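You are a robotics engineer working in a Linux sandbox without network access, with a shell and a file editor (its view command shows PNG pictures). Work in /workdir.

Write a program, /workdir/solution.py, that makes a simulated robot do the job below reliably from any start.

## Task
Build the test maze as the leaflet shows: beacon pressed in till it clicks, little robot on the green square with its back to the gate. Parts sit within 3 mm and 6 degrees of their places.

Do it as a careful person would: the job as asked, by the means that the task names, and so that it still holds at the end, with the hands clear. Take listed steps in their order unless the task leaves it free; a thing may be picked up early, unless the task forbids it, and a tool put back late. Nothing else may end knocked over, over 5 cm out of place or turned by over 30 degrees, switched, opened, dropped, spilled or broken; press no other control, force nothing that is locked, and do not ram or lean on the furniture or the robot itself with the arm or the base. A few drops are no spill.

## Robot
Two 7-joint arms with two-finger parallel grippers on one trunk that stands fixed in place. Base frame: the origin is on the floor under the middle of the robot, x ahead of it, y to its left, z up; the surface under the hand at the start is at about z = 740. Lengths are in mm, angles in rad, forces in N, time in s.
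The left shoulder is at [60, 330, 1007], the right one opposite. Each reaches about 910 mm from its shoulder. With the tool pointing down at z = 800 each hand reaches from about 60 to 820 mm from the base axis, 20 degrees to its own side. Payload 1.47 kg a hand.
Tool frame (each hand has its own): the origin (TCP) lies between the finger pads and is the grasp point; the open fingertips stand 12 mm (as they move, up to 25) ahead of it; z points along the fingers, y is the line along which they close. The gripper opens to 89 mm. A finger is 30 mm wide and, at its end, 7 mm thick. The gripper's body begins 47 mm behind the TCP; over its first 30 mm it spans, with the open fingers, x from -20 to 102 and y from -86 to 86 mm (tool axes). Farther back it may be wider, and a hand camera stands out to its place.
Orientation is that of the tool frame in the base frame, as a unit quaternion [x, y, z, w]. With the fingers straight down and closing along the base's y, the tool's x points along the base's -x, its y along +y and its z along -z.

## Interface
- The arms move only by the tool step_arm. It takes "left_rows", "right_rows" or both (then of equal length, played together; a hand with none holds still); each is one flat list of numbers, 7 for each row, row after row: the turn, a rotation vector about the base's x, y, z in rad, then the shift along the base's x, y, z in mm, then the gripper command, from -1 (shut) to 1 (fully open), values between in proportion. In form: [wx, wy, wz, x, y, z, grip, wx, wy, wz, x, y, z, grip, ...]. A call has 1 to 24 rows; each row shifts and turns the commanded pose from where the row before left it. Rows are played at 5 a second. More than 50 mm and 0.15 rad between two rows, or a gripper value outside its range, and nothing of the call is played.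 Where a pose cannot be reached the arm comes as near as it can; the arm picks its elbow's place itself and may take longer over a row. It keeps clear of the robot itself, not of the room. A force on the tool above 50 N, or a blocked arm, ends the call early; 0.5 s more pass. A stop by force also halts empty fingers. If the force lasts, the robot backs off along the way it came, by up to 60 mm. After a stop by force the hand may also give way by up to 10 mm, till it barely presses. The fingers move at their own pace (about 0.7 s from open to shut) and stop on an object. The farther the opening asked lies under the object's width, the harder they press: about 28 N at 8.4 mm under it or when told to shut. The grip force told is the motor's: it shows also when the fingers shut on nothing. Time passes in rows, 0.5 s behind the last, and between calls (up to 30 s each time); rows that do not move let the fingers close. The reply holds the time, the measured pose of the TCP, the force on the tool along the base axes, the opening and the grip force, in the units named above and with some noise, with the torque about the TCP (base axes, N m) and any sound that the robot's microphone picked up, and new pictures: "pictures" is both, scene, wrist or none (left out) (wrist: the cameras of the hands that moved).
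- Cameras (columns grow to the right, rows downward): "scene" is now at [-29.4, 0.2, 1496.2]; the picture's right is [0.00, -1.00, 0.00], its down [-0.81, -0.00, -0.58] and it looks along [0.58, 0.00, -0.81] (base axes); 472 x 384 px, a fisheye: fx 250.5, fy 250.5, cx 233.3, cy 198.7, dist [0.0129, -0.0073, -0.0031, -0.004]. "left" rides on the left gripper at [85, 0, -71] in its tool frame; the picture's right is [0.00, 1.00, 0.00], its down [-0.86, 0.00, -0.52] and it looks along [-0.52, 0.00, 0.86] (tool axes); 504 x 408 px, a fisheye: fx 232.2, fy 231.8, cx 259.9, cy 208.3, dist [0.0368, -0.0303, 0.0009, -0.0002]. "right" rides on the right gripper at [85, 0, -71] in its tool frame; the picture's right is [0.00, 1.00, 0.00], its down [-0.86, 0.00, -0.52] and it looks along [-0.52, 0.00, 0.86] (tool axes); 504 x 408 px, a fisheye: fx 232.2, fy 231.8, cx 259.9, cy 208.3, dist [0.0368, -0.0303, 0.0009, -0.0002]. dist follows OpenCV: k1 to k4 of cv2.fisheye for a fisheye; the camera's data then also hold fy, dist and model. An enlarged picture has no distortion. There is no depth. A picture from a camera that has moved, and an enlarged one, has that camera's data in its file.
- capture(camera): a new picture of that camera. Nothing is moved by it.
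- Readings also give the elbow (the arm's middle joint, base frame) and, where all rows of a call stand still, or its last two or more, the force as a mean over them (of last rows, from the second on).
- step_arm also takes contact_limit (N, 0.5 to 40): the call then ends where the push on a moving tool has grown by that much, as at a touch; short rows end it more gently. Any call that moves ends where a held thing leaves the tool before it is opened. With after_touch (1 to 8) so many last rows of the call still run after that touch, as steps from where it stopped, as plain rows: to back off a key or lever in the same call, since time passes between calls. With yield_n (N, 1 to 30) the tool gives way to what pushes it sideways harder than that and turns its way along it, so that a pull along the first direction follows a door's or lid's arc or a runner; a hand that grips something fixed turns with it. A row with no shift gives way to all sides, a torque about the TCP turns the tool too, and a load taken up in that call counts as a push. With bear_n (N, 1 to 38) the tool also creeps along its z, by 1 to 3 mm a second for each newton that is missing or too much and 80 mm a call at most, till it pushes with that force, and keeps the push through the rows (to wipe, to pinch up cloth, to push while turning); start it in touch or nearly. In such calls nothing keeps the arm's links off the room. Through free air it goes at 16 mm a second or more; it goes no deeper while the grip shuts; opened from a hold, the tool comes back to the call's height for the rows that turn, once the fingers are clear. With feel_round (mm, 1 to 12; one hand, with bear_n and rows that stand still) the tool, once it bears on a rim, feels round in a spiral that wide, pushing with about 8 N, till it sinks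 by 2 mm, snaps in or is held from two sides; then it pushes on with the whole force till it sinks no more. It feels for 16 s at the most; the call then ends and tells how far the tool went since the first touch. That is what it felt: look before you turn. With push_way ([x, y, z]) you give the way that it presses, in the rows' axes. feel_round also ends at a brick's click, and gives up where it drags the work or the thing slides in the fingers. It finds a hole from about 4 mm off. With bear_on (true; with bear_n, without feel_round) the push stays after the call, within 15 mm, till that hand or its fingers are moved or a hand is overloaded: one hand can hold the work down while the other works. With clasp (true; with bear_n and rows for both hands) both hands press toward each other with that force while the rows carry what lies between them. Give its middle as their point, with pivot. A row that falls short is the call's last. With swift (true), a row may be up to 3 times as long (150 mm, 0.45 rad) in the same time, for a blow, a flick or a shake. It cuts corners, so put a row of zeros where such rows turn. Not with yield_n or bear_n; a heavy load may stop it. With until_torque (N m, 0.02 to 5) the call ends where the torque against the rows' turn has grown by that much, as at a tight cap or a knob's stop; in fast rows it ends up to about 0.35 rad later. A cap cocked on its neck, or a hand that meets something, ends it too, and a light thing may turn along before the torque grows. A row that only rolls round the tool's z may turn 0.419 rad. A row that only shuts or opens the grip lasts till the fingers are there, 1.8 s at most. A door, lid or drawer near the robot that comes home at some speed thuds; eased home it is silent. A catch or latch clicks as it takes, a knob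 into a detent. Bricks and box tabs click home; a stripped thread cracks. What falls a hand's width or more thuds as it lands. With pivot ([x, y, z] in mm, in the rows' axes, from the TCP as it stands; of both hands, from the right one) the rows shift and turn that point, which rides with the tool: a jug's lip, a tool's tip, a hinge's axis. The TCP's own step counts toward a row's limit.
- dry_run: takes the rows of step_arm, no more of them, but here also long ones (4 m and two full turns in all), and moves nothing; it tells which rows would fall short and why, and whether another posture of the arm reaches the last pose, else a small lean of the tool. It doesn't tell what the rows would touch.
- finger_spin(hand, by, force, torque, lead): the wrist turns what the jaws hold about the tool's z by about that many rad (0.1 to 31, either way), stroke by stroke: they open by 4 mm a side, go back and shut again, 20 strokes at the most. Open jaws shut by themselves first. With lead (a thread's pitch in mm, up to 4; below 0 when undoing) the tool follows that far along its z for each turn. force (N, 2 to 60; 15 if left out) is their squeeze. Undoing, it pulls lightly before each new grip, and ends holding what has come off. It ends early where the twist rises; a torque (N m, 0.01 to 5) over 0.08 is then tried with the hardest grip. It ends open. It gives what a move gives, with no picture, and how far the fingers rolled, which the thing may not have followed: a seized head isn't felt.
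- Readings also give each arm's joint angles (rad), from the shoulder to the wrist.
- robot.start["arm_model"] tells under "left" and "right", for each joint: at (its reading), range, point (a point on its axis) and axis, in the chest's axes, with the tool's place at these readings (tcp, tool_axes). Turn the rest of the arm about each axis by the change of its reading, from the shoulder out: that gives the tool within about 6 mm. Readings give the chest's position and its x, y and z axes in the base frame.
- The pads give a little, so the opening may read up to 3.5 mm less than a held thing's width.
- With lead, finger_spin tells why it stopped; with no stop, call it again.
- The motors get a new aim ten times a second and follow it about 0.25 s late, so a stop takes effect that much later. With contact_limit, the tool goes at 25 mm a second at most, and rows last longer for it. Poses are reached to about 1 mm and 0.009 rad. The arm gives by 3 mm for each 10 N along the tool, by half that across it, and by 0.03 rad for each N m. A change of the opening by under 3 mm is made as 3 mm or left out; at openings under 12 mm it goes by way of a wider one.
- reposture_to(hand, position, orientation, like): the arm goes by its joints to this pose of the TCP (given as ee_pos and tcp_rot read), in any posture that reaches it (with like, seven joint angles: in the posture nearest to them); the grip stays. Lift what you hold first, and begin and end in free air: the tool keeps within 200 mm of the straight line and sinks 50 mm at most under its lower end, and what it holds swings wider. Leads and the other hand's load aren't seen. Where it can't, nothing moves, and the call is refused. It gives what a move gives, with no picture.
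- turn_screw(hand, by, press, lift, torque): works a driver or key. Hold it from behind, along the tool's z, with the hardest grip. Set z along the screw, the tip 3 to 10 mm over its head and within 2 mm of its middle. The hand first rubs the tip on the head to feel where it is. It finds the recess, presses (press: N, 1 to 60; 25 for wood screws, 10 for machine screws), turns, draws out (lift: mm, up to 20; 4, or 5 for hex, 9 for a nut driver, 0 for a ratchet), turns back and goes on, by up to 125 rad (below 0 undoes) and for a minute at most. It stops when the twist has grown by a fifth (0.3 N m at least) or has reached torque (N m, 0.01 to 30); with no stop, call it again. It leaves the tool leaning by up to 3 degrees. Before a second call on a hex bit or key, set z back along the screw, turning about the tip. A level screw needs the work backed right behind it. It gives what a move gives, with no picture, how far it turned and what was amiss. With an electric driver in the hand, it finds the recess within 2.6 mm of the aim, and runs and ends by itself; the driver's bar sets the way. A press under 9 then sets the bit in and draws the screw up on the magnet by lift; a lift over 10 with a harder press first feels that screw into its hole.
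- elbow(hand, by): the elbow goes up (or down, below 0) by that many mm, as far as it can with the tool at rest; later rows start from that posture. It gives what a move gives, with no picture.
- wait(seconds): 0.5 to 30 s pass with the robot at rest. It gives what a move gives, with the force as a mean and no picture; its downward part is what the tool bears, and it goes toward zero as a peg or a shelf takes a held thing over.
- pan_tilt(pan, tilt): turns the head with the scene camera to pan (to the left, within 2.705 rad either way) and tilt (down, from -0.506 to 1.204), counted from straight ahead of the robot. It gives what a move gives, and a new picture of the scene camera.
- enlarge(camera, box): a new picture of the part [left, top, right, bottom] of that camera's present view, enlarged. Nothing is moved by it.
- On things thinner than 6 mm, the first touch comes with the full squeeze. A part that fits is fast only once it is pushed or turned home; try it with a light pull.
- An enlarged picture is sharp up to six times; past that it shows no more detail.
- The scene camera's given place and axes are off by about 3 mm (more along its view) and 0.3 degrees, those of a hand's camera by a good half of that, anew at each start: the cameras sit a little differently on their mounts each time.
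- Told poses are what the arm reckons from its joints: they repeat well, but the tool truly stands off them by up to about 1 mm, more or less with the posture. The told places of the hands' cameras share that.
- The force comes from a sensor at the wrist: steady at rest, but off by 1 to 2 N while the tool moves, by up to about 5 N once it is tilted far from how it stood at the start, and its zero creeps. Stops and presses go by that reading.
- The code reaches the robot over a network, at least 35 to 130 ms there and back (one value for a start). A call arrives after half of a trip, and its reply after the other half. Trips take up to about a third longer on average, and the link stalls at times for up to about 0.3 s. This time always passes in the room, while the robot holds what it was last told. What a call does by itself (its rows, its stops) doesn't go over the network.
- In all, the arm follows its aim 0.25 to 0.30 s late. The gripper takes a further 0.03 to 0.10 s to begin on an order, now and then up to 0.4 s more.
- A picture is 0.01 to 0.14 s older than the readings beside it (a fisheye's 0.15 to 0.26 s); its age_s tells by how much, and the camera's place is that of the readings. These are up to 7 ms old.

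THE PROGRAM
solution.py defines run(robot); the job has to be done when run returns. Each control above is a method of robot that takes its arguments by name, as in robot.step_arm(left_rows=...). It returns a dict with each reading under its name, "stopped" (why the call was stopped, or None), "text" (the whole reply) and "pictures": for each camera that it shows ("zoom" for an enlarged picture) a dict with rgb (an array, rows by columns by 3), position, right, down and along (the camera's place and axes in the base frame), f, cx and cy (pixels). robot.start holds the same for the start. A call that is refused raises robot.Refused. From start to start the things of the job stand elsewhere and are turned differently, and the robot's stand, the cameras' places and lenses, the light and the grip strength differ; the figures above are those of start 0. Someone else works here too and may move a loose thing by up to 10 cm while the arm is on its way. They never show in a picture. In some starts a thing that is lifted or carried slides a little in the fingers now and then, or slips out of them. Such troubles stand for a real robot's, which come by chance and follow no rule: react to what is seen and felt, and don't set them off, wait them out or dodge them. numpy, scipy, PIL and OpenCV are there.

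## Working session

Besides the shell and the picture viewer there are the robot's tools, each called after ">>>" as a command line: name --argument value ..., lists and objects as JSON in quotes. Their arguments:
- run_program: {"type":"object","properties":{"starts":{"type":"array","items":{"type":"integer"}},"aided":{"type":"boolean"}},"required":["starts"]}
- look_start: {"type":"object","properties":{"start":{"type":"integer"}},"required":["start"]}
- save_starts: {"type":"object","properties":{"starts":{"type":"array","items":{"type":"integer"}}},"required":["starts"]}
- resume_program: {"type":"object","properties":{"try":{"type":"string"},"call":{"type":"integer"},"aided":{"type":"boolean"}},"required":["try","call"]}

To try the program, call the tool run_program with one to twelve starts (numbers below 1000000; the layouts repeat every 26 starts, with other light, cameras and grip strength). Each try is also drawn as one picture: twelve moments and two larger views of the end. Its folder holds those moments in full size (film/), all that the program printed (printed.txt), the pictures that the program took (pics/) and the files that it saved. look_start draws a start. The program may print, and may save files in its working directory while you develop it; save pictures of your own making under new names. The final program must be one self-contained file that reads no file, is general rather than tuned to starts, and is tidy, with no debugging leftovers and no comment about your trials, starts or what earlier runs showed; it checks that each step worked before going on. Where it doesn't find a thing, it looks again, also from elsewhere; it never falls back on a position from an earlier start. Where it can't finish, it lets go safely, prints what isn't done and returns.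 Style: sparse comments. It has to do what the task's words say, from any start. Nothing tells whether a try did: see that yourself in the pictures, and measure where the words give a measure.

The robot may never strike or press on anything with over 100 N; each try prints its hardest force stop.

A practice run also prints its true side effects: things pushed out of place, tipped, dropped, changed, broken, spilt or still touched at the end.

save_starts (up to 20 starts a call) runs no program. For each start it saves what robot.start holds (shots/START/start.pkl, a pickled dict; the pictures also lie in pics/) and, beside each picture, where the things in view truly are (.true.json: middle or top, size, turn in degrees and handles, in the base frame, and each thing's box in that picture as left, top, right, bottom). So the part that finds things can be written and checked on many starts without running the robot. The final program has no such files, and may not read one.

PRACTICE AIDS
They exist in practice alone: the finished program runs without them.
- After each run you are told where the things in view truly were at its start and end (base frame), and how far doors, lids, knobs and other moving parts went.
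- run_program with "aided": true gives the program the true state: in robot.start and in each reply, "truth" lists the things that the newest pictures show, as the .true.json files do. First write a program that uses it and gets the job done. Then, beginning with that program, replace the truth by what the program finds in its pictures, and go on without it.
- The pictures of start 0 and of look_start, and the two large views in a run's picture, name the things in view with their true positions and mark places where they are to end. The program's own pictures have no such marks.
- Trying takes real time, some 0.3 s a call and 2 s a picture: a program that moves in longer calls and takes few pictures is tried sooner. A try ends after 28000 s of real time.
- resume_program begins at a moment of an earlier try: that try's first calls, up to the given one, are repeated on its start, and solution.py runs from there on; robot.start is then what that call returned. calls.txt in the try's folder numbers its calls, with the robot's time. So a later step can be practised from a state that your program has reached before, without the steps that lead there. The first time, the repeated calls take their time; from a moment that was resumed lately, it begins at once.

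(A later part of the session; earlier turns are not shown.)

```bash
cd /workdir && cat src/30_vision.py
```

```text
# ---------------------------------------------------------------- pictures

def blur(image, sigma):
    return cv2.GaussianBlur(image, (0, 0), sigma)


def grown(mask, pixels):
    return cv2.dilate(mask, cv2.getStructuringElement(cv2.MORPH_ELLIPSE, (2 * pixels + 1,) * 2))


def sample(image, uv):
    uv = uv.astype(np.float32)
    return cv2.remap(image, uv[..., 0], uv[..., 1], cv2.INTER_LINEAR, borderMode=cv2.BORDER_REPLICATE)


def colour_maps(image):
    """How well each pixel fits each colour, in a picture balanced so that the table is neutral."""
    hue, saturation, value = cv2.split(cv2.cvtColor(image + np.float32(0.01), cv2.COLOR_RGB2HSV))
    hue = np.where(hue > 300, hue - 360, hue)

    def band(a, b, c, d):
        return np.minimum(ramp(hue, a, b), ramp(hue, d, c))

    lit = ramp(value, 0.05, 0.09)
    maps = [band(-20, 5, 70, 95) * ramp(saturation, 0.05, 0.14) * ramp(saturation, 0.52, 0.42),
            band(-30, -18, 13, 19) * ramp(saturation, 0.33, 0.48),
            band(72, 88, 150, 175) * ramp(saturation, 0.22, 0.35),
            band(36, 41, 58, 68) * ramp(saturation, 0.5, 0.7),
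            band(11, 16, 28, 34) * ramp(saturation, 0.72, 0.84),
            band(185, 200, 240, 260) * ramp(saturation, 0.2, 0.38),
            band(18, 24, 40, 46) * ramp(saturation, 0.38, 0.48) * ramp(saturation, 0.92, 0.8)]
    return np.dstack([m * lit for m in maps] + [ramp(value, 0.3, 0.2)]).astype(np.float32)


class View:
    """A pinhole picture. `known` marks, colour by colour, what things already found account for."""

    def __init__(self, image, pose, focal, centre, valid=None, known=None):
        self.image, self.pose, self.focal, self.centre = image, pose, focal, np.array(centre, float)
        self.size = np.array(image.shape[1::-1])
        self.valid = np.ones(image.shape[:2], np.float32) if valid is None else valid
        self.known = np.zeros(image.shape[:2] + (PLAIN + 1,), np.uint8) if known is None else known
        self.hand = []

    @property
    def eye(self):
        return self.pose[:3, 3]

    @property
    def matrix(self):
        K = np.array([[self.focal, 0, self.centre[0]], [0, self.focal, self.centre[1]], [0, 0, 1]])
        return K @ inverse(self.pose)[:3]

    def project(self, points):
        p = points @ self.matrix[:, :3].T + self.matrix[:, 3]
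        return p[..., :2] / np.maximum(p[..., 2:], 1)

    def rays(self, uv):
        xy = (np.asarray(uv, float) - self.centre) / self.focal
        return np.concatenate([xy, np.ones_like(xy[..., :1])], -1) @ self.pose[:3, :3].T

    def on_level(self, uv, z):
        rays = self.rays(uv)
        return self.eye + rays * (z - self.eye[2]) / rays[..., 2:]

    def grain(self, point):
        """Millimetres to the pixel at a point."""
        return max((point - self.eye) @ self.pose[:3, 2], 1) / self.focal

    def shows(self, points, margin=0):
        uv = self.project(points)
        inside = ((uv >= margin) & (uv <= self.size - 1 - margin)).all(-1)
        u, v = np.moveaxis(np.clip(uv, 0, self.size - 1).astype(int), -1, 0)
        return inside & (self.valid[v, u] > 0.5)

    def patch(self, point, radius, grain):
        """The surroundings of a point at about that many millimetres to the pixel."""
        own = self.grain(point)
        stretch = norm(point - self.eye) / (own * self.focal)
        middle, reach = self.project(point), 1.15 * radius * stretch / own + 3
        low = np.clip(middle - reach, 0, self.size).astype(int)
        high = np.clip(middle + reach, 0, self.size).astype(int)
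        scale = min(1.0, own / grain)
        if ((high - low) * scale).min() < 6:
            return None

        def cut(image):
            image = np.ascontiguousarray(image[low[1]:high[1], low[0]:high[0]])
            layers = [cv2.resize(c, None, fx=scale, fy=scale, interpolation=cv2.INTER_AREA) for c in cv2.split(image)]
            return cv2.merge(layers)

        patch = View(cut(self.image), self.pose, self.focal * scale, (self.centre - low + 0.5) * scale - 0.5,
                     cut(self.valid), cut(self.known))
        patch.hand = self.hand
        return patch

    def mark(self, things, margin=1.5):
        """Notes which colours these things put where."""
        for thing in things:
            layers = {}
            for solid in thing.shape.solids:
                for corners, normal, colour in solid.faces:
                    corners = apply(thing.pose, corners)
                    ahead = ((corners - self.eye) @ self.pose[:3, 2]).min() > 5
                    if ahead and (self.eye - corners[0]) @ thing.pose[:3, :3] @ normal > 0:
                        layers.setdefault(colour, []).append(np.clip(self.project(corners), -9e3, 9e3))
            pixels = int(np.clip(round(margin / self.grain(thing.middle)), 1, 12))
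            for colour, outlines in layers.items():
                points = np.vstack(outlines)
                low = np.clip(points.min(0) - pixels - 1, 0, self.size).astype(int)
                high = np.clip(points.max(0) + pixels + 2, 0, self.size).astype(int)
                if (high > low).all():
                    layer = np.zeros((high - low)[::-1], np.uint8)
                    for outline in outlines:
                        cv2.fillConvexPoly(layer, np.round((outline - low) * 8).astype(np.int32), 255, shift=3)
                    self.known[low[1]:high[1], low[0]:high[0], colour] |= grown(layer, pixels)

    def evidence(self):
        """Per colour: +1 where it shows unexplained, 0 where a known thing may hide it, else -1.

        Two more layers hold the strength and the doubled direction of unexplained edges."""
        image = blur(self.image, 0.7)
        colours, known = colour_maps(image), self.known.astype(np.float32) / 255
        ground = (known[..., DARK] > 0.5) & (known[..., :DARK].max(2) < 0.5) & (known[..., PLAIN] < 0.5)
        if ground.sum() > 30:
            value = image.mean(2)
            floor = np.percentile(value[ground], 35)
            colours[..., GREY] *= np.where(known[..., DARK] > 0.5, ramp(value / floor, 1.3, 1.8), 1)
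        explained = np.maximum((colours * known[..., :PLAIN])[..., :WOOD].max(2), known[..., PLAIN])
        explained = np.maximum(explained, known[..., GREY] * (1 - colours[..., RED:WOOD].max(2)))
        fresh = colours[..., :DARK] * (1 - known[..., :DARK]) * (1 - known[..., PLAIN:])
        faces = fresh - (1 - colours[..., :DARK]) * (1 - explained[..., None])
        root = np.sqrt(image)
        gx, gy = cv2.Sobel(root, -1, 1, 0) / 8, cv2.Sobel(root, -1, 0, 1) / 8
        xx, yy, xy = (gx * gx).mean(2), (gy * gy).mean(2), (gx * gy).mean(2)
        gain = 1 / (np.maximum(xx + yy, 0.5 * grown(xx + yy, 1)) + 0.012 ** 2) * (1 - explained)
        edges = np.dstack([(xx - yy) * gain, 2 * xy * gain])
        return np.dstack([faces, edges]) * self.valid[..., None]


def mosaic(tiles, level, xs, ys, grain):
    """Pictures from one place, joined into one that looks straight down."""
    eye = tiles[0].eye
    pose = frame(eye, np.array([-Y, -X, -Z]).T)
    size = int((ys[1] - ys[0]) / grain), int((xs[1] - xs[0]) / grain)
    whole = View(np.zeros(size[::-1] + (3,), np.float32), pose, (eye[2] - level) / grain,
                 ((ys[1] - eye[1]) / grain, (xs[1] - eye[0]) / grain))
    total = np.zeros(size[::-1], np.float32)
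    for tile in tiles:
        warp = whole.matrix[:, :3] @ np.linalg.inv(tile.matrix[:, :3])
        u, v = (np.minimum(np.arange(n), np.arange(n)[::-1]).astype(np.float32) for n in tile.size)
        weight = cv2.warpPerspective(np.outer(v, u) * (tile.focal / 1000) ** 3, warp, size).astype(np.float32)
        whole.image += cv2.warpPerspective(tile.image, warp, size) * weight[..., None]
        total += weight
    whole.image /= total[..., None] + 1e-9
    whole.valid = cv2.erode((total > 0).astype(np.float32), np.ones((9, 9)))
    whole.hand = tiles[0].hand
    return whole


# ---------------------------------------------------------------- fitting shapes to pictures

def blocked(points, eye, planes, slack):
    """Which points convex solids, grown by slack, hide from the eye."""
    if not len(planes) or not len(points):
        return np.zeros(len(points), bool)
    normals = planes[..., :3].reshape(-1, 3).T.astype(np.float32)
    start = (points.astype(np.float32) @ normals).reshape(len(points), *planes.shape[:2]) + planes[..., 3] - slack
    end = planes[..., :3] @ eye + planes[..., 3] - slack
    with np.errstate(divide='ignore', invalid='ignore'):
        t = start / (start - end)
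    enter = np.where(start > 0, np.where(end < 0, t, 2), 0).max(2)
    leave = np.where((start <= 0) & (end > 0), t, 1).min(2)
    return (enter < leave).any(1)


def box_planes(boxes, halves):
    normals = np.concatenate([boxes[:, :3, :3], -boxes[:, :3, :3]], 2).transpose(0, 2, 1)
    offsets = -(normals @ boxes[:, :3, 3:])[..., 0] - np.tile(halves, 2)
    return np.concatenate([normals, offsets[..., None]], 2)


def in_sight(shape, pose, points, view, others):
    """Which of a shape's points are seen, past itself, the hand and other things."""
    world = apply(pose, points)
    seen = view.shows(world, 3)
    boxes, halves = boxes_in(list(others) + view.hand)
    middle = apply(pose, shape.middle[None])[0]
    line = view.eye - middle
    along = np.clip((boxes[:, :3, 3] - middle) @ line / (line @ line), 0, 1)
    near = norm(middle + along[:, None] * line - boxes[:, :3, 3]) < shape.radius + norm(halves)
    towards = world[seen] + 2.0 * unit(view.eye - world[seen])
    seen[seen] = ~blocked(towards, view.eye, box_planes(boxes[near], halves[near]), 0.3)
    seen[seen] = ~blocked(points[seen], apply(inverse(pose), view.eye[None])[0], shape.planes, -0.02)
    return seen


def outline(edges, eyes):
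    """Which edge samples show as lines from each eye: creases and silhouettes."""
    left, right = (eyes @ edges[:, k:k + 3].T > (edges[:, :3] * edges[:, k:k + 3]).sum(1) for k in (6, 9))
    sharp = (edges[:, 6:9] * edges[:, 9:12]).sum(1) < 0.75
    return (left ^ right) | (left & right & sharp)


def thinned(rows, weights, count):
    """About `count` of the rows, drawn evenly by weight, and the weight each stands for."""
    if len(rows) <= count:
        return rows, weights
    marks = (np.arange(count) + 0.5) / count * weights.sum()
    order = np.argsort((np.arange(len(rows)) * 0.618034) % 1)
    return rows[order[np.searchsorted(np.cumsum(weights[order]), marks)]], np.full(count, weights.sum() / count)


class Matcher:
    """Rates poses of a shape near a point against some views."""
    COLOUR_WEIGHT = np.array([0.6, 3, 1.5, 1.5, 2.5, 1.5, 1])
    EDGE_WEIGHT = 3.0

    def __init__(self, views, point, radius, grain):
        patches = [view.patch(point, radius, grain) for view in views]
        self.layers = [(p, np.pad(p.evidence(), ((1, 1), (1, 1), (0, 0)))) for p in patches if p is not None]
        self.samples = []

    def choose(self, shape, count, pose=None, others=()):
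        """Picks the samples to use; with a pose, those seen at that pose."""
        self.samples = []
        for view, _ in self.layers:
            spots, edges = shape.spots, shape.edges
            if pose is not None:
                eye = apply(inverse(pose), view.eye[None])
                spots = spots[((eye - spots[:, :3]) * spots[:, 3:6]).sum(1) > 0]
                edges = edges[outline(edges, eye)[0]]
                spots = spots[in_sight(shape, pose, spots[:, :3], view, others)]
                edges = edges[in_sight(shape, pose, edges[:, :3], view, others)]
            weights = spots[:, 6] * self.COLOUR_WEIGHT[spots[:, 7].astype(int)]
            self.samples.append(thinned(spots, weights, count) + thinned(edges, edges[:, 12], count))
        return self

    def rate(self, poses):
        """The score of each pose, and the most that it could have scored."""
        score, most = np.zeros(len(poses)), np.full(len(poses), 1e-9)
        for (view, maps), (spots, areas, edges, lengths) in zip(self.layers, self.samples):
            M = (view.matrix @ poses).astype(np.float32)
            eyes = apply(inverse(poses), view.eye[None])[:, 0]

            def locate(points):
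                p = M[..., :3] @ points.T.astype(np.float32) + M[..., 3:]
                u, v = p[:, 0] / p[:, 2], p[:, 1] / p[:, 2]
                column = np.clip(u + 1.5, 0, maps.shape[1] - 1).astype(np.intp)
                row = np.clip(v + 1.5, 0, maps.shape[0] - 1).astype(np.intp)
                return u, v, (row * maps.shape[1] + column) * maps.shape[2]

            facing = eyes @ spots[:, 3:6].T - (spots[:, :3] * spots[:, 3:6]).sum(1)
            weights = np.maximum(facing / norm(eyes)[:, None], 0) * areas
            score += (maps.take(locate(spots[:, :3])[2] + spots[:, 7].astype(np.intp)) * weights).sum(1)
            most += weights.sum(1)
            u, v, index = locate(edges[:, :3])
            d = M[..., :3] @ edges[:, 3:6].T.astype(np.float32)
            du, dv = d[:, 0] - u * d[:, 2], d[:, 1] - v * d[:, 2]
            square = du * du + dv * dv + 1e-6
            response = (maps.take(index + DARK) * (dv * dv - du * du) - maps.take(index + DARK + 1) * 2 * du * dv) / square
            weights = outline(edges, eyes) * lengths * np.minimum(np.sqrt(square) / view.focal, 1) * self.EDGE_WEIGHT
            score += (response * weights).sum(1)
            most += weights.sum(1)
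        return score, most

    def climb(self, shape, pose, spread, rounds=5, count=150, axes=np.eye(3)):
        """Cross-entropy search about a pose; spread is in mm and degrees along the given axes."""
        about = apply(pose, shape.middle[None])[0]
        mean, deviation = np.zeros(6), np.array(spread, float) * np.repeat([1, np.pi / 180], 3)
        basis = np.kron(np.eye(2), axes).T
        for _ in range(rounds):
            steps = mean + RNG.standard_normal((count, 6)) * deviation
            steps[0] = mean
            best = steps[np.argsort(-self.rate(nudged(pose, steps @ basis, about))[0])[:count // 12]]
            mean, deviation = best.mean(0), 0.7 * best.std(0) + 0.25 * deviation
        return nudged(pose, mean @ basis, about)


def edge_offsets(view, points, tangents, reach):
    """How far from each point, across its edge, the picture has one; and how much to trust that."""
    uv = view.project(points)
    along = unit(view.project(points + 0.1 * tangents) - uv)
    across = along[:, ::-1] * (1, -1)
    steps = np.arange(-reach - 1.5, reach + 1.6, 0.5)
    lines = uv[:, None] + steps[:, None] * across[:, None]
    profile = sum(sample(view.smooth, lines + k * along[:, None]) for k in (-1.5, 0, 1.5)) / 3
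    slope = norm(profile[:, 2:] - profile[:, :-2]) / np.sqrt(3)
    before, peak, after = slope[:, :-2], slope[:, 1:-1], slope[:, 2:]
    offsets = steps[2:-2] + 0.25 * (before - after) / np.minimum(before - 2 * peak + after, -1e-9)
    strength = peak ** 2 / (peak ** 2 + 0.012 ** 2) * (peak >= before) * (peak > after)
    choice = (strength * np.exp(-0.5 * np.minimum((offsets / (0.6 * reach)) ** 2, 50))).argmax(1)
    rows = np.arange(len(uv))
    return uv, across, np.clip(offsets[rows, choice], -reach, reach), strength[rows, choice]


def refine(shape, pose, views, others, prior, spread, axes=np.eye(3), about=None, reach=1.5):
    """Fits a shape's edges to the views' edges, held to a prior pose. Gives the pose and the share that fits."""
    if about is None:
        about = apply(prior, shape.middle[None])[0]
    stiffness = np.kron(np.eye(2), axes).T / (np.array(spread) * np.repeat([1, np.pi / 180], 3))[:, None]
    sets = []
    for view in views:
        edges = shape.edges[outline(shape.edges, apply(inverse(pose), view.eye[None]))[0]]
        edges = edges[in_sight(shape, pose, edges[:, :3], view, others)]
        if len(edges) >= 6:
            if not hasattr(view, 'smooth'):
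                view.smooth = blur(view.image, 0.8)
            sets.append((view, edges))
    share = 0.0
    for distance in (reach, reach, 0.7 * reach, 0.5 * reach, 0.4, 0.3, 0.3) if sets else ():
        rows, values, fits = [], [], []
        for view, edges in sets:
            points = apply(pose, edges[:, :3])
            grain = view.grain(points.mean(0))
            pixels = max(distance / grain, 1.5)
            uv, across, offset, strength = edge_offsets(view, points, edges[:, 3:6] @ pose[:3, :3].T, round(2 * pixels) / 2)
            slope = np.stack([((view.project(points + 0.01 * e) - uv) * across).sum(1) * 100 for e in np.eye(3)], 1)
            weight = np.sqrt(strength / (1 + (2.5 * offset / pixels) ** 2)) / max(1.0, 0.25 / grain)
            rows.append(np.hstack([slope, np.cross(points - about, slope)]) * weight[:, None])
            values.append(offset * weight)
            fits.append((abs(offset) < max(0.8, 0.3 / grain)) * (strength > 0.4))
        change = pose @ inverse(prior)
        error = np.r_[apply(change, about[None])[0] - about, rotvec(change[:3, :3])]
        A, b = np.vstack(rows + [stiffness]), np.concatenate(values + [-stiffness @ error])
        pose = nudged(pose, np.linalg.solve(A.T @ A, A.T @ b), about)
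        share = np.concatenate(fits).mean()
    return pose, share
```

```bash
cd /workdir && cat src/40_arm.py dev/lib.py dev/t1.py dev/mont.py
```

```text
# ---------------------------------------------------------------- the arm and the hand

UPPER, FORE, WRIST = np.array([52.5, 0, 293]), np.array([-77.5, 0, 342.5]), np.array([-76, 0, 246.8])
FULL_OPEN = 89.0


def spin(axis, angles):
    c, s = np.cos(angles), np.sin(angles)
    R = np.zeros(np.shape(angles) + (3, 3))
    i, j = (axis + 1) % 3, (axis + 2) % 3
    R[..., axis, axis], R[..., i, i], R[..., j, j], R[..., j, i], R[..., i, j] = 1, c, c, s, -s
    return R


def wrapped(angles):
    return (angles + np.pi) % (2 * np.pi) - np.pi


class Arm:
    """Kinematics of one arm. The left arm's roll joints count the other way round."""

    def __init__(self, hand, start):
        model = start['arm_model'][hand]
        self.side = 1 if hand == 'left' else -1
        self.signs = np.array([-self.side, 1] * 3 + [-self.side])
        self.shoulder = np.array(model['point'][0]) + start['chest position']
        self.low, self.high = np.array(model['range']).T

    def chain(self, joints):
        """The tool's pose, and each joint's axis and a point on it."""
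        q = joints * self.signs
        R, p = np.eye(3), np.broadcast_to(self.shoulder, q.shape[:-1] + (3,))
        axes, points = [], []
        for i, link in enumerate((None, None, UPPER, FORE, None, WRIST, None)):
            axis = 1 if i % 2 else 2
            R = R @ spin(axis, q[..., i])
            axes.append(R[..., axis] * self.signs[i])
            points.append(p)
            if link is not None:
                p = p + R @ link
        return frame(p, R @ spin(2, np.pi)), np.stack(axes, -2), np.stack(points, -2)

    def tool(self, joints):
        return self.chain(joints)[0]

    def margin(self, joints):
        """How far a posture is from the joints' limits, from stretched and from folded."""
        limits = np.minimum(joints - self.low, self.high - joints).min(-1)
        return np.minimum(limits, np.minimum(joints[..., 3] - 0.42, 2.95 - joints[..., 3]))

    def postures(self, tools):
        """The best posture for each tool pose and its cost, which is infinite out of reach."""
        q7 = np.linspace(-2.85, 2.85, 77)
        R6 = tools[:, None, :3, :3] @ spin(2, -np.pi - q7)
        reach = tools[:, None, :3, 3] - R6 @ WRIST - self.shoulder
        length, pivot = norm(reach), R6[..., 1]
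        cosine = (length ** 2 - UPPER @ UPPER - FORE @ FORE) / (2 * norm(UPPER) * norm(FORE))
        q4 = np.arccos(np.clip(cosine, -1, 1)) + np.arctan2(UPPER[0], UPPER[2]) - np.arctan2(FORE[0], FORE[2])
        local = spin(1, -q4) @ UPPER + FORE
        flat = reach - (reach * pivot).sum(-1, keepdims=True) * pivot
        share = local[..., 2] / norm(flat)
        possible = (abs(cosine) < 1) & (abs(share) < 1)
        rest = np.sqrt(np.maximum(1 - share ** 2, 0))
        options, costs = [], []
        for swing in (-1, 1):
            forearm = unit(flat) * share[..., None] + swing * rest[..., None] * np.cross(pivot, unit(flat))
            across = unit((reach - local[..., 2:] * forearm) * np.sign(local[..., :1]))
            R4 = np.stack([across, np.cross(forearm, across), forearm], -1)
            R3, wrist = R4 @ spin(1, -q4), np.swapaxes(R4, -1, -2) @ R6
            q5 = np.arctan2(-wrist[..., 0, 1], wrist[..., 1, 1])
            q6 = np.arctan2(-wrist[..., 2, 0], wrist[..., 2, 2])
            elbow = R3 @ UPPER
            for flip in (-1, 1):
                q = np.stack([np.arctan2(flip * R3[..., 1, 2], flip * R3[..., 0, 2]),
                              flip * np.arccos(np.clip(R3[..., 2, 2], -1, 1)),
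                              np.arctan2(flip * R3[..., 2, 1], -flip * R3[..., 2, 0]),
                              q4, q5, q6, np.broadcast_to(q7, q4.shape)], -1) * self.signs
                margin = self.margin(q)
                cost = (0.12 * q[..., 0] ** 2 + 0.25 * q[..., 2] ** 2 + 0.12 * q[..., 4] ** 2 + 0.03 * q[..., 6] ** 2
                        + 3 * ramp(margin, 0.55, 0.15) ** 2 + 0.8 * ramp(q6, 0.35, -0.3)
                        + 2 * ramp(elbow[..., 2], 150, -100))
                options.append(q)
                costs.append(np.where(possible & (margin > 0.15) & (elbow[..., 2] > -50), cost, np.inf))
        options, costs = np.concatenate(options, 1), np.concatenate(costs, 1)
        best, rows = costs.argmin(1), np.arange(len(tools))
        return options[rows, best], costs[rows, best]

    def follow(self, joints, tools, steps=8):
        """Where the joints go when the tool moves straight to other poses; and whether it gets there."""
        start = self.tool(joints)
        shift, spin_by = difference(tools, start)
        fine = np.ones(len(joints), bool)
        for share in np.r_[np.arange(1, steps + 1) / steps, 1, 1]:
            aim = frame(start[:, :3, 3] + share * shift, rotation(share * spin_by) @ start[:, :3, :3])
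            tool, axes, points = self.chain(joints)
            J = np.concatenate([np.cross(axes, tool[:, None, :3, 3] - points) / 300, axes], -1)
            offset, twist = difference(aim, tool)
            error = np.concatenate([offset / 300, twist], -1)[..., None]
            change = (J @ np.linalg.solve(np.swapaxes(J, 1, 2) @ J + 1e-4 * np.eye(6), error))[..., 0]
            joints = joints + np.clip(change, -0.3, 0.3)
            fine &= self.margin(joints) > 0.1
        return joints, fine & (norm(difference(tools, self.tool(joints))[0]) < 0.5)

    def spheres(self, joints):
        """Centres and radii of spheres that cover the arm from the elbow to the flange."""
        tool, _, points = self.chain(joints)
        elbow, wrist = points[..., 3, :], points[..., 4, :]
        flange = [tool[..., :3, 3] - back * tool[..., :3, 2] for back in (185, 225, 260)]
        centres = [elbow + share * (wrist - elbow) for share in (0, 0.25, 0.5, 0.75, 1)] + flange
        centres.append((wrist + flange[-1]) / 2)
        return np.stack(centres, -2), np.array([75, 90, 80, 75, 70, 48, 50, 52, 60])


def fingertip(width):
    """How far the fingertips stand ahead of the grasp point."""
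    return np.sqrt(55 ** 2 - (width / 2 - 9) ** 2) - 30.04


PAD_LENGTH, PAD_HALF = 38.0, 15.5
HAND_BODY = [(span(23), span(52), (-85, -46)), (span(32), span(52), (-125, -85)), (span(38), span(48), (-170, -125)),
             ((-58, -33), span(18), (-126, -84)), ((72, 103), span(23), (-102, -60)), ((30, 80), span(16), (-130, -84))]


def hand_boxes(width):
    """Boxes that cover the hand at an opening; the first two are the pads."""
    y, tip = width / 2, fingertip(width)
    finger = [(span(PAD_HALF), (y, y + 7), (tip - PAD_LENGTH, tip)),
              (span(9), (y + 7, y + 13.5), (tip - 42, tip - 7.5)),
              (span(15.5), (y + 2, y + 20), (tip - 58, tip - 38)),
              (span(7.5), (y + 12, y + 33), (tip - 75, tip - 50)),
              (span(7.5), (y + 25, max(y + 42, 62)), (tip - 100, tip - 64))]
    return boxes_of(*[(x, np.multiply(ys, s), z) for x, ys, z in finger for s in (-1, 1)], *HAND_BODY)


class Hand:
    """The hand as something that hides things."""
    kind = 'hand'

    def __init__(self, pose, width):
        self.pose, self.shape = pose, self
        self.boxes, self.halves = hand_boxes(width)
        self.middle = pose[:3, 3]

    @property
    def solids(self):
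        extents = self.boxes[:, :3, 3, None] + self.halves[..., None] * (-1, 1)
        return [block(*extent, PLAIN) for extent in extents[:-3]]


import glob,sys,json,pickle,time,os
sys.path.insert(0,'/workdir/dev')
exec(''.join(open(f).read() for f in sorted(glob.glob('/workdir/src/*.py'))))
from mont import mont
np.set_printoptions(precision=2,suppress=True,linewidth=170)
def loadpic(f):
    d=json.load(open(f[:-4]+'.json'))
    d={k:(np.array(v) if isinstance(v,list) else v) for k,v in d.items()}
    d['rgb']=cv2.imread(f)[:,:,::-1].copy()
    return d
def asview(p,gain=(1.12,1,0.95)):
    R=Rotation.from_matrix(np.array([p['right'],p['down'],p['along']]).T).as_matrix()
    return View((p['rgb']/255*np.array(gain)).astype(np.float32),frame(p['position'],R),p['f'],(p['cx'],p['cy']))
def draw(view,things,k=1,gamma=0.8,others=(),col=(0,255,0)):
    im=np.clip(view.image**gamma*255,0,255).astype(np.uint8)[:,:,::-1]
    im=cv2.resize(im,None,fx=k,fy=k,interpolation=cv2.INTER_CUBIC if k>1 else cv2.INTER_AREA).copy()
    for t in things:
        e=t.shape.edges[outline(t.shape.edges,apply(inverse(t.pose),view.eye[None]))[0]]
        e=e[in_sight(t.shape,t.pose,e[:,:3],view,others)]
        for u,v in (view.project(apply(t.pose,e[:,:3]))+0.5)*k-0.5:
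            cv2.circle(im,(int(round(u*8)),int(round(v*8))),8 if k>=1.5 else 4,col,-1,cv2.LINE_AA,3)
    return im
def truthpose(t):
    kind={'maze post':'post','maze wall':'wall','green gate':'gate','little robot':'robot'}.get(t['name'],t['name'])
    return kind,np.array(t['centre']),t['yaw'],t['tilt']
def run(robot):
    import pickle
    r=robot.start; log=[]
    rng=np.random.default_rng(1)
    arms={h:Arm(h,r) for h in HANDS}
    def tool(h): return frame(r[h+'_ee_pos'],Rotation.from_quat(r[h+'_tcp_rot']).as_matrix())
    def go(h,T,q):
        nonlocal r
        t=r['clock']; q0=np.array(r[h+'_joint angles'])
        try:
            r=robot.reposture_to(hand=h,position=T[:3,3].tolist(),orientation=Rotation.from_matrix(T[:3,:3]).as_quat().tolist(),like=q.tolist())
        except robot.Refused as e:
            path=arms[h].tool(np.linspace(q0,q,20))[:,:3,3]
            print('refused',str(e)[:150],path.min(0).round(),path.max(0).round()); return False
        d=difference(tool(h),T)
        print('t %.1f dq %.2f'%(r['clock']-t,abs(q-q0).max()),'err',d[0].round(1),np.degrees(norm(d[1])).round(2),'q',q.round(2),'off',abs(np.array(r[h+'_joint angles'])-q).max().round(2))
        return True
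    def step(h,d,n,**kw):
        nonlocal r
        r=robot.step_arm(**{h+'_rows':([0,0,0]+list(np.array(d)/n)+[1])*n},**kw)
    T=frame((250,-480,1100))@turn(Z,-150)@turn(Y,180); go('right',T,arms['right'].postures(T[None])[0][0])
    h='left'; k=0
    while k<12:
        T=frame((rng.uniform(350,760),rng.uniform(-100,480),980))@turn(Z,rng.uniform(0,360))@turn(Y,180+rng.choice([0,0,25,-30,-55]))
        q,c=arms[h].postures(T[None])
        if c[0]>3: continue
        q2,ok=arms[h].follow(q,shifted(T,(0,0,-80))[None])
        if not ok[0]: continue
        k+=1
        if go(h,T,q[0]):
            T0=tool(h); step(h,(0,0,-80),4)
            print('    down',(tool(h)[:3,3]-T0[:3,3]).round(1),(np.array(r[h+'_joint angles'])-q2[0]).round(2))
            if k%3==0:
                for d in ((0.5,0,0),(0,0.5,0),(0,0,0),(0,0,0),(-1,-1,0),(0.3,0.3,-2),(0,0,0)):
                    T1=tool(h); step(h,d,1); print('       ',d,(tool(h)[:3,3]-T1[:3,3]).round(1),r[h+'_wrist_force'])
            step(h,(0,0,80),4)
import cv2,glob,numpy as np,sys
def mont(fs,cols,out,size=None,label=True):
    ims=[]
    for f in fs:
        im=cv2.imread(f) if isinstance(f,str) else f
        if size:
            k=size/max(im.shape[:2]); im=cv2.resize(im,None,fx=k,fy=k,interpolation=cv2.INTER_AREA if k<1 else cv2.INTER_CUBIC)
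        if label and isinstance(f,str): cv2.putText(im,f.split('/')[-1][:-4],(3,14),0,0.45,(0,255,255),1)
        ims.append(im)
    H=max(i.shape[0] for i in ims); W=max(i.shape[1] for i in ims)
    rows=-(-len(ims)//cols)
    m=np.zeros((rows*H,cols*W,3),np.uint8)
    for i,im in enumerate(ims): m[i//cols*H:i//cols*H+im.shape[0], i%cols*W:i%cols*W+im.shape[1]]=im
    cv2.imwrite(out,m)
if __name__=='__main__':
    cols=int(sys.argv[1]); size=int(sys.argv[2]); mont(sys.argv[3:],cols,'/workdir/pics/m.png',size or None)
```

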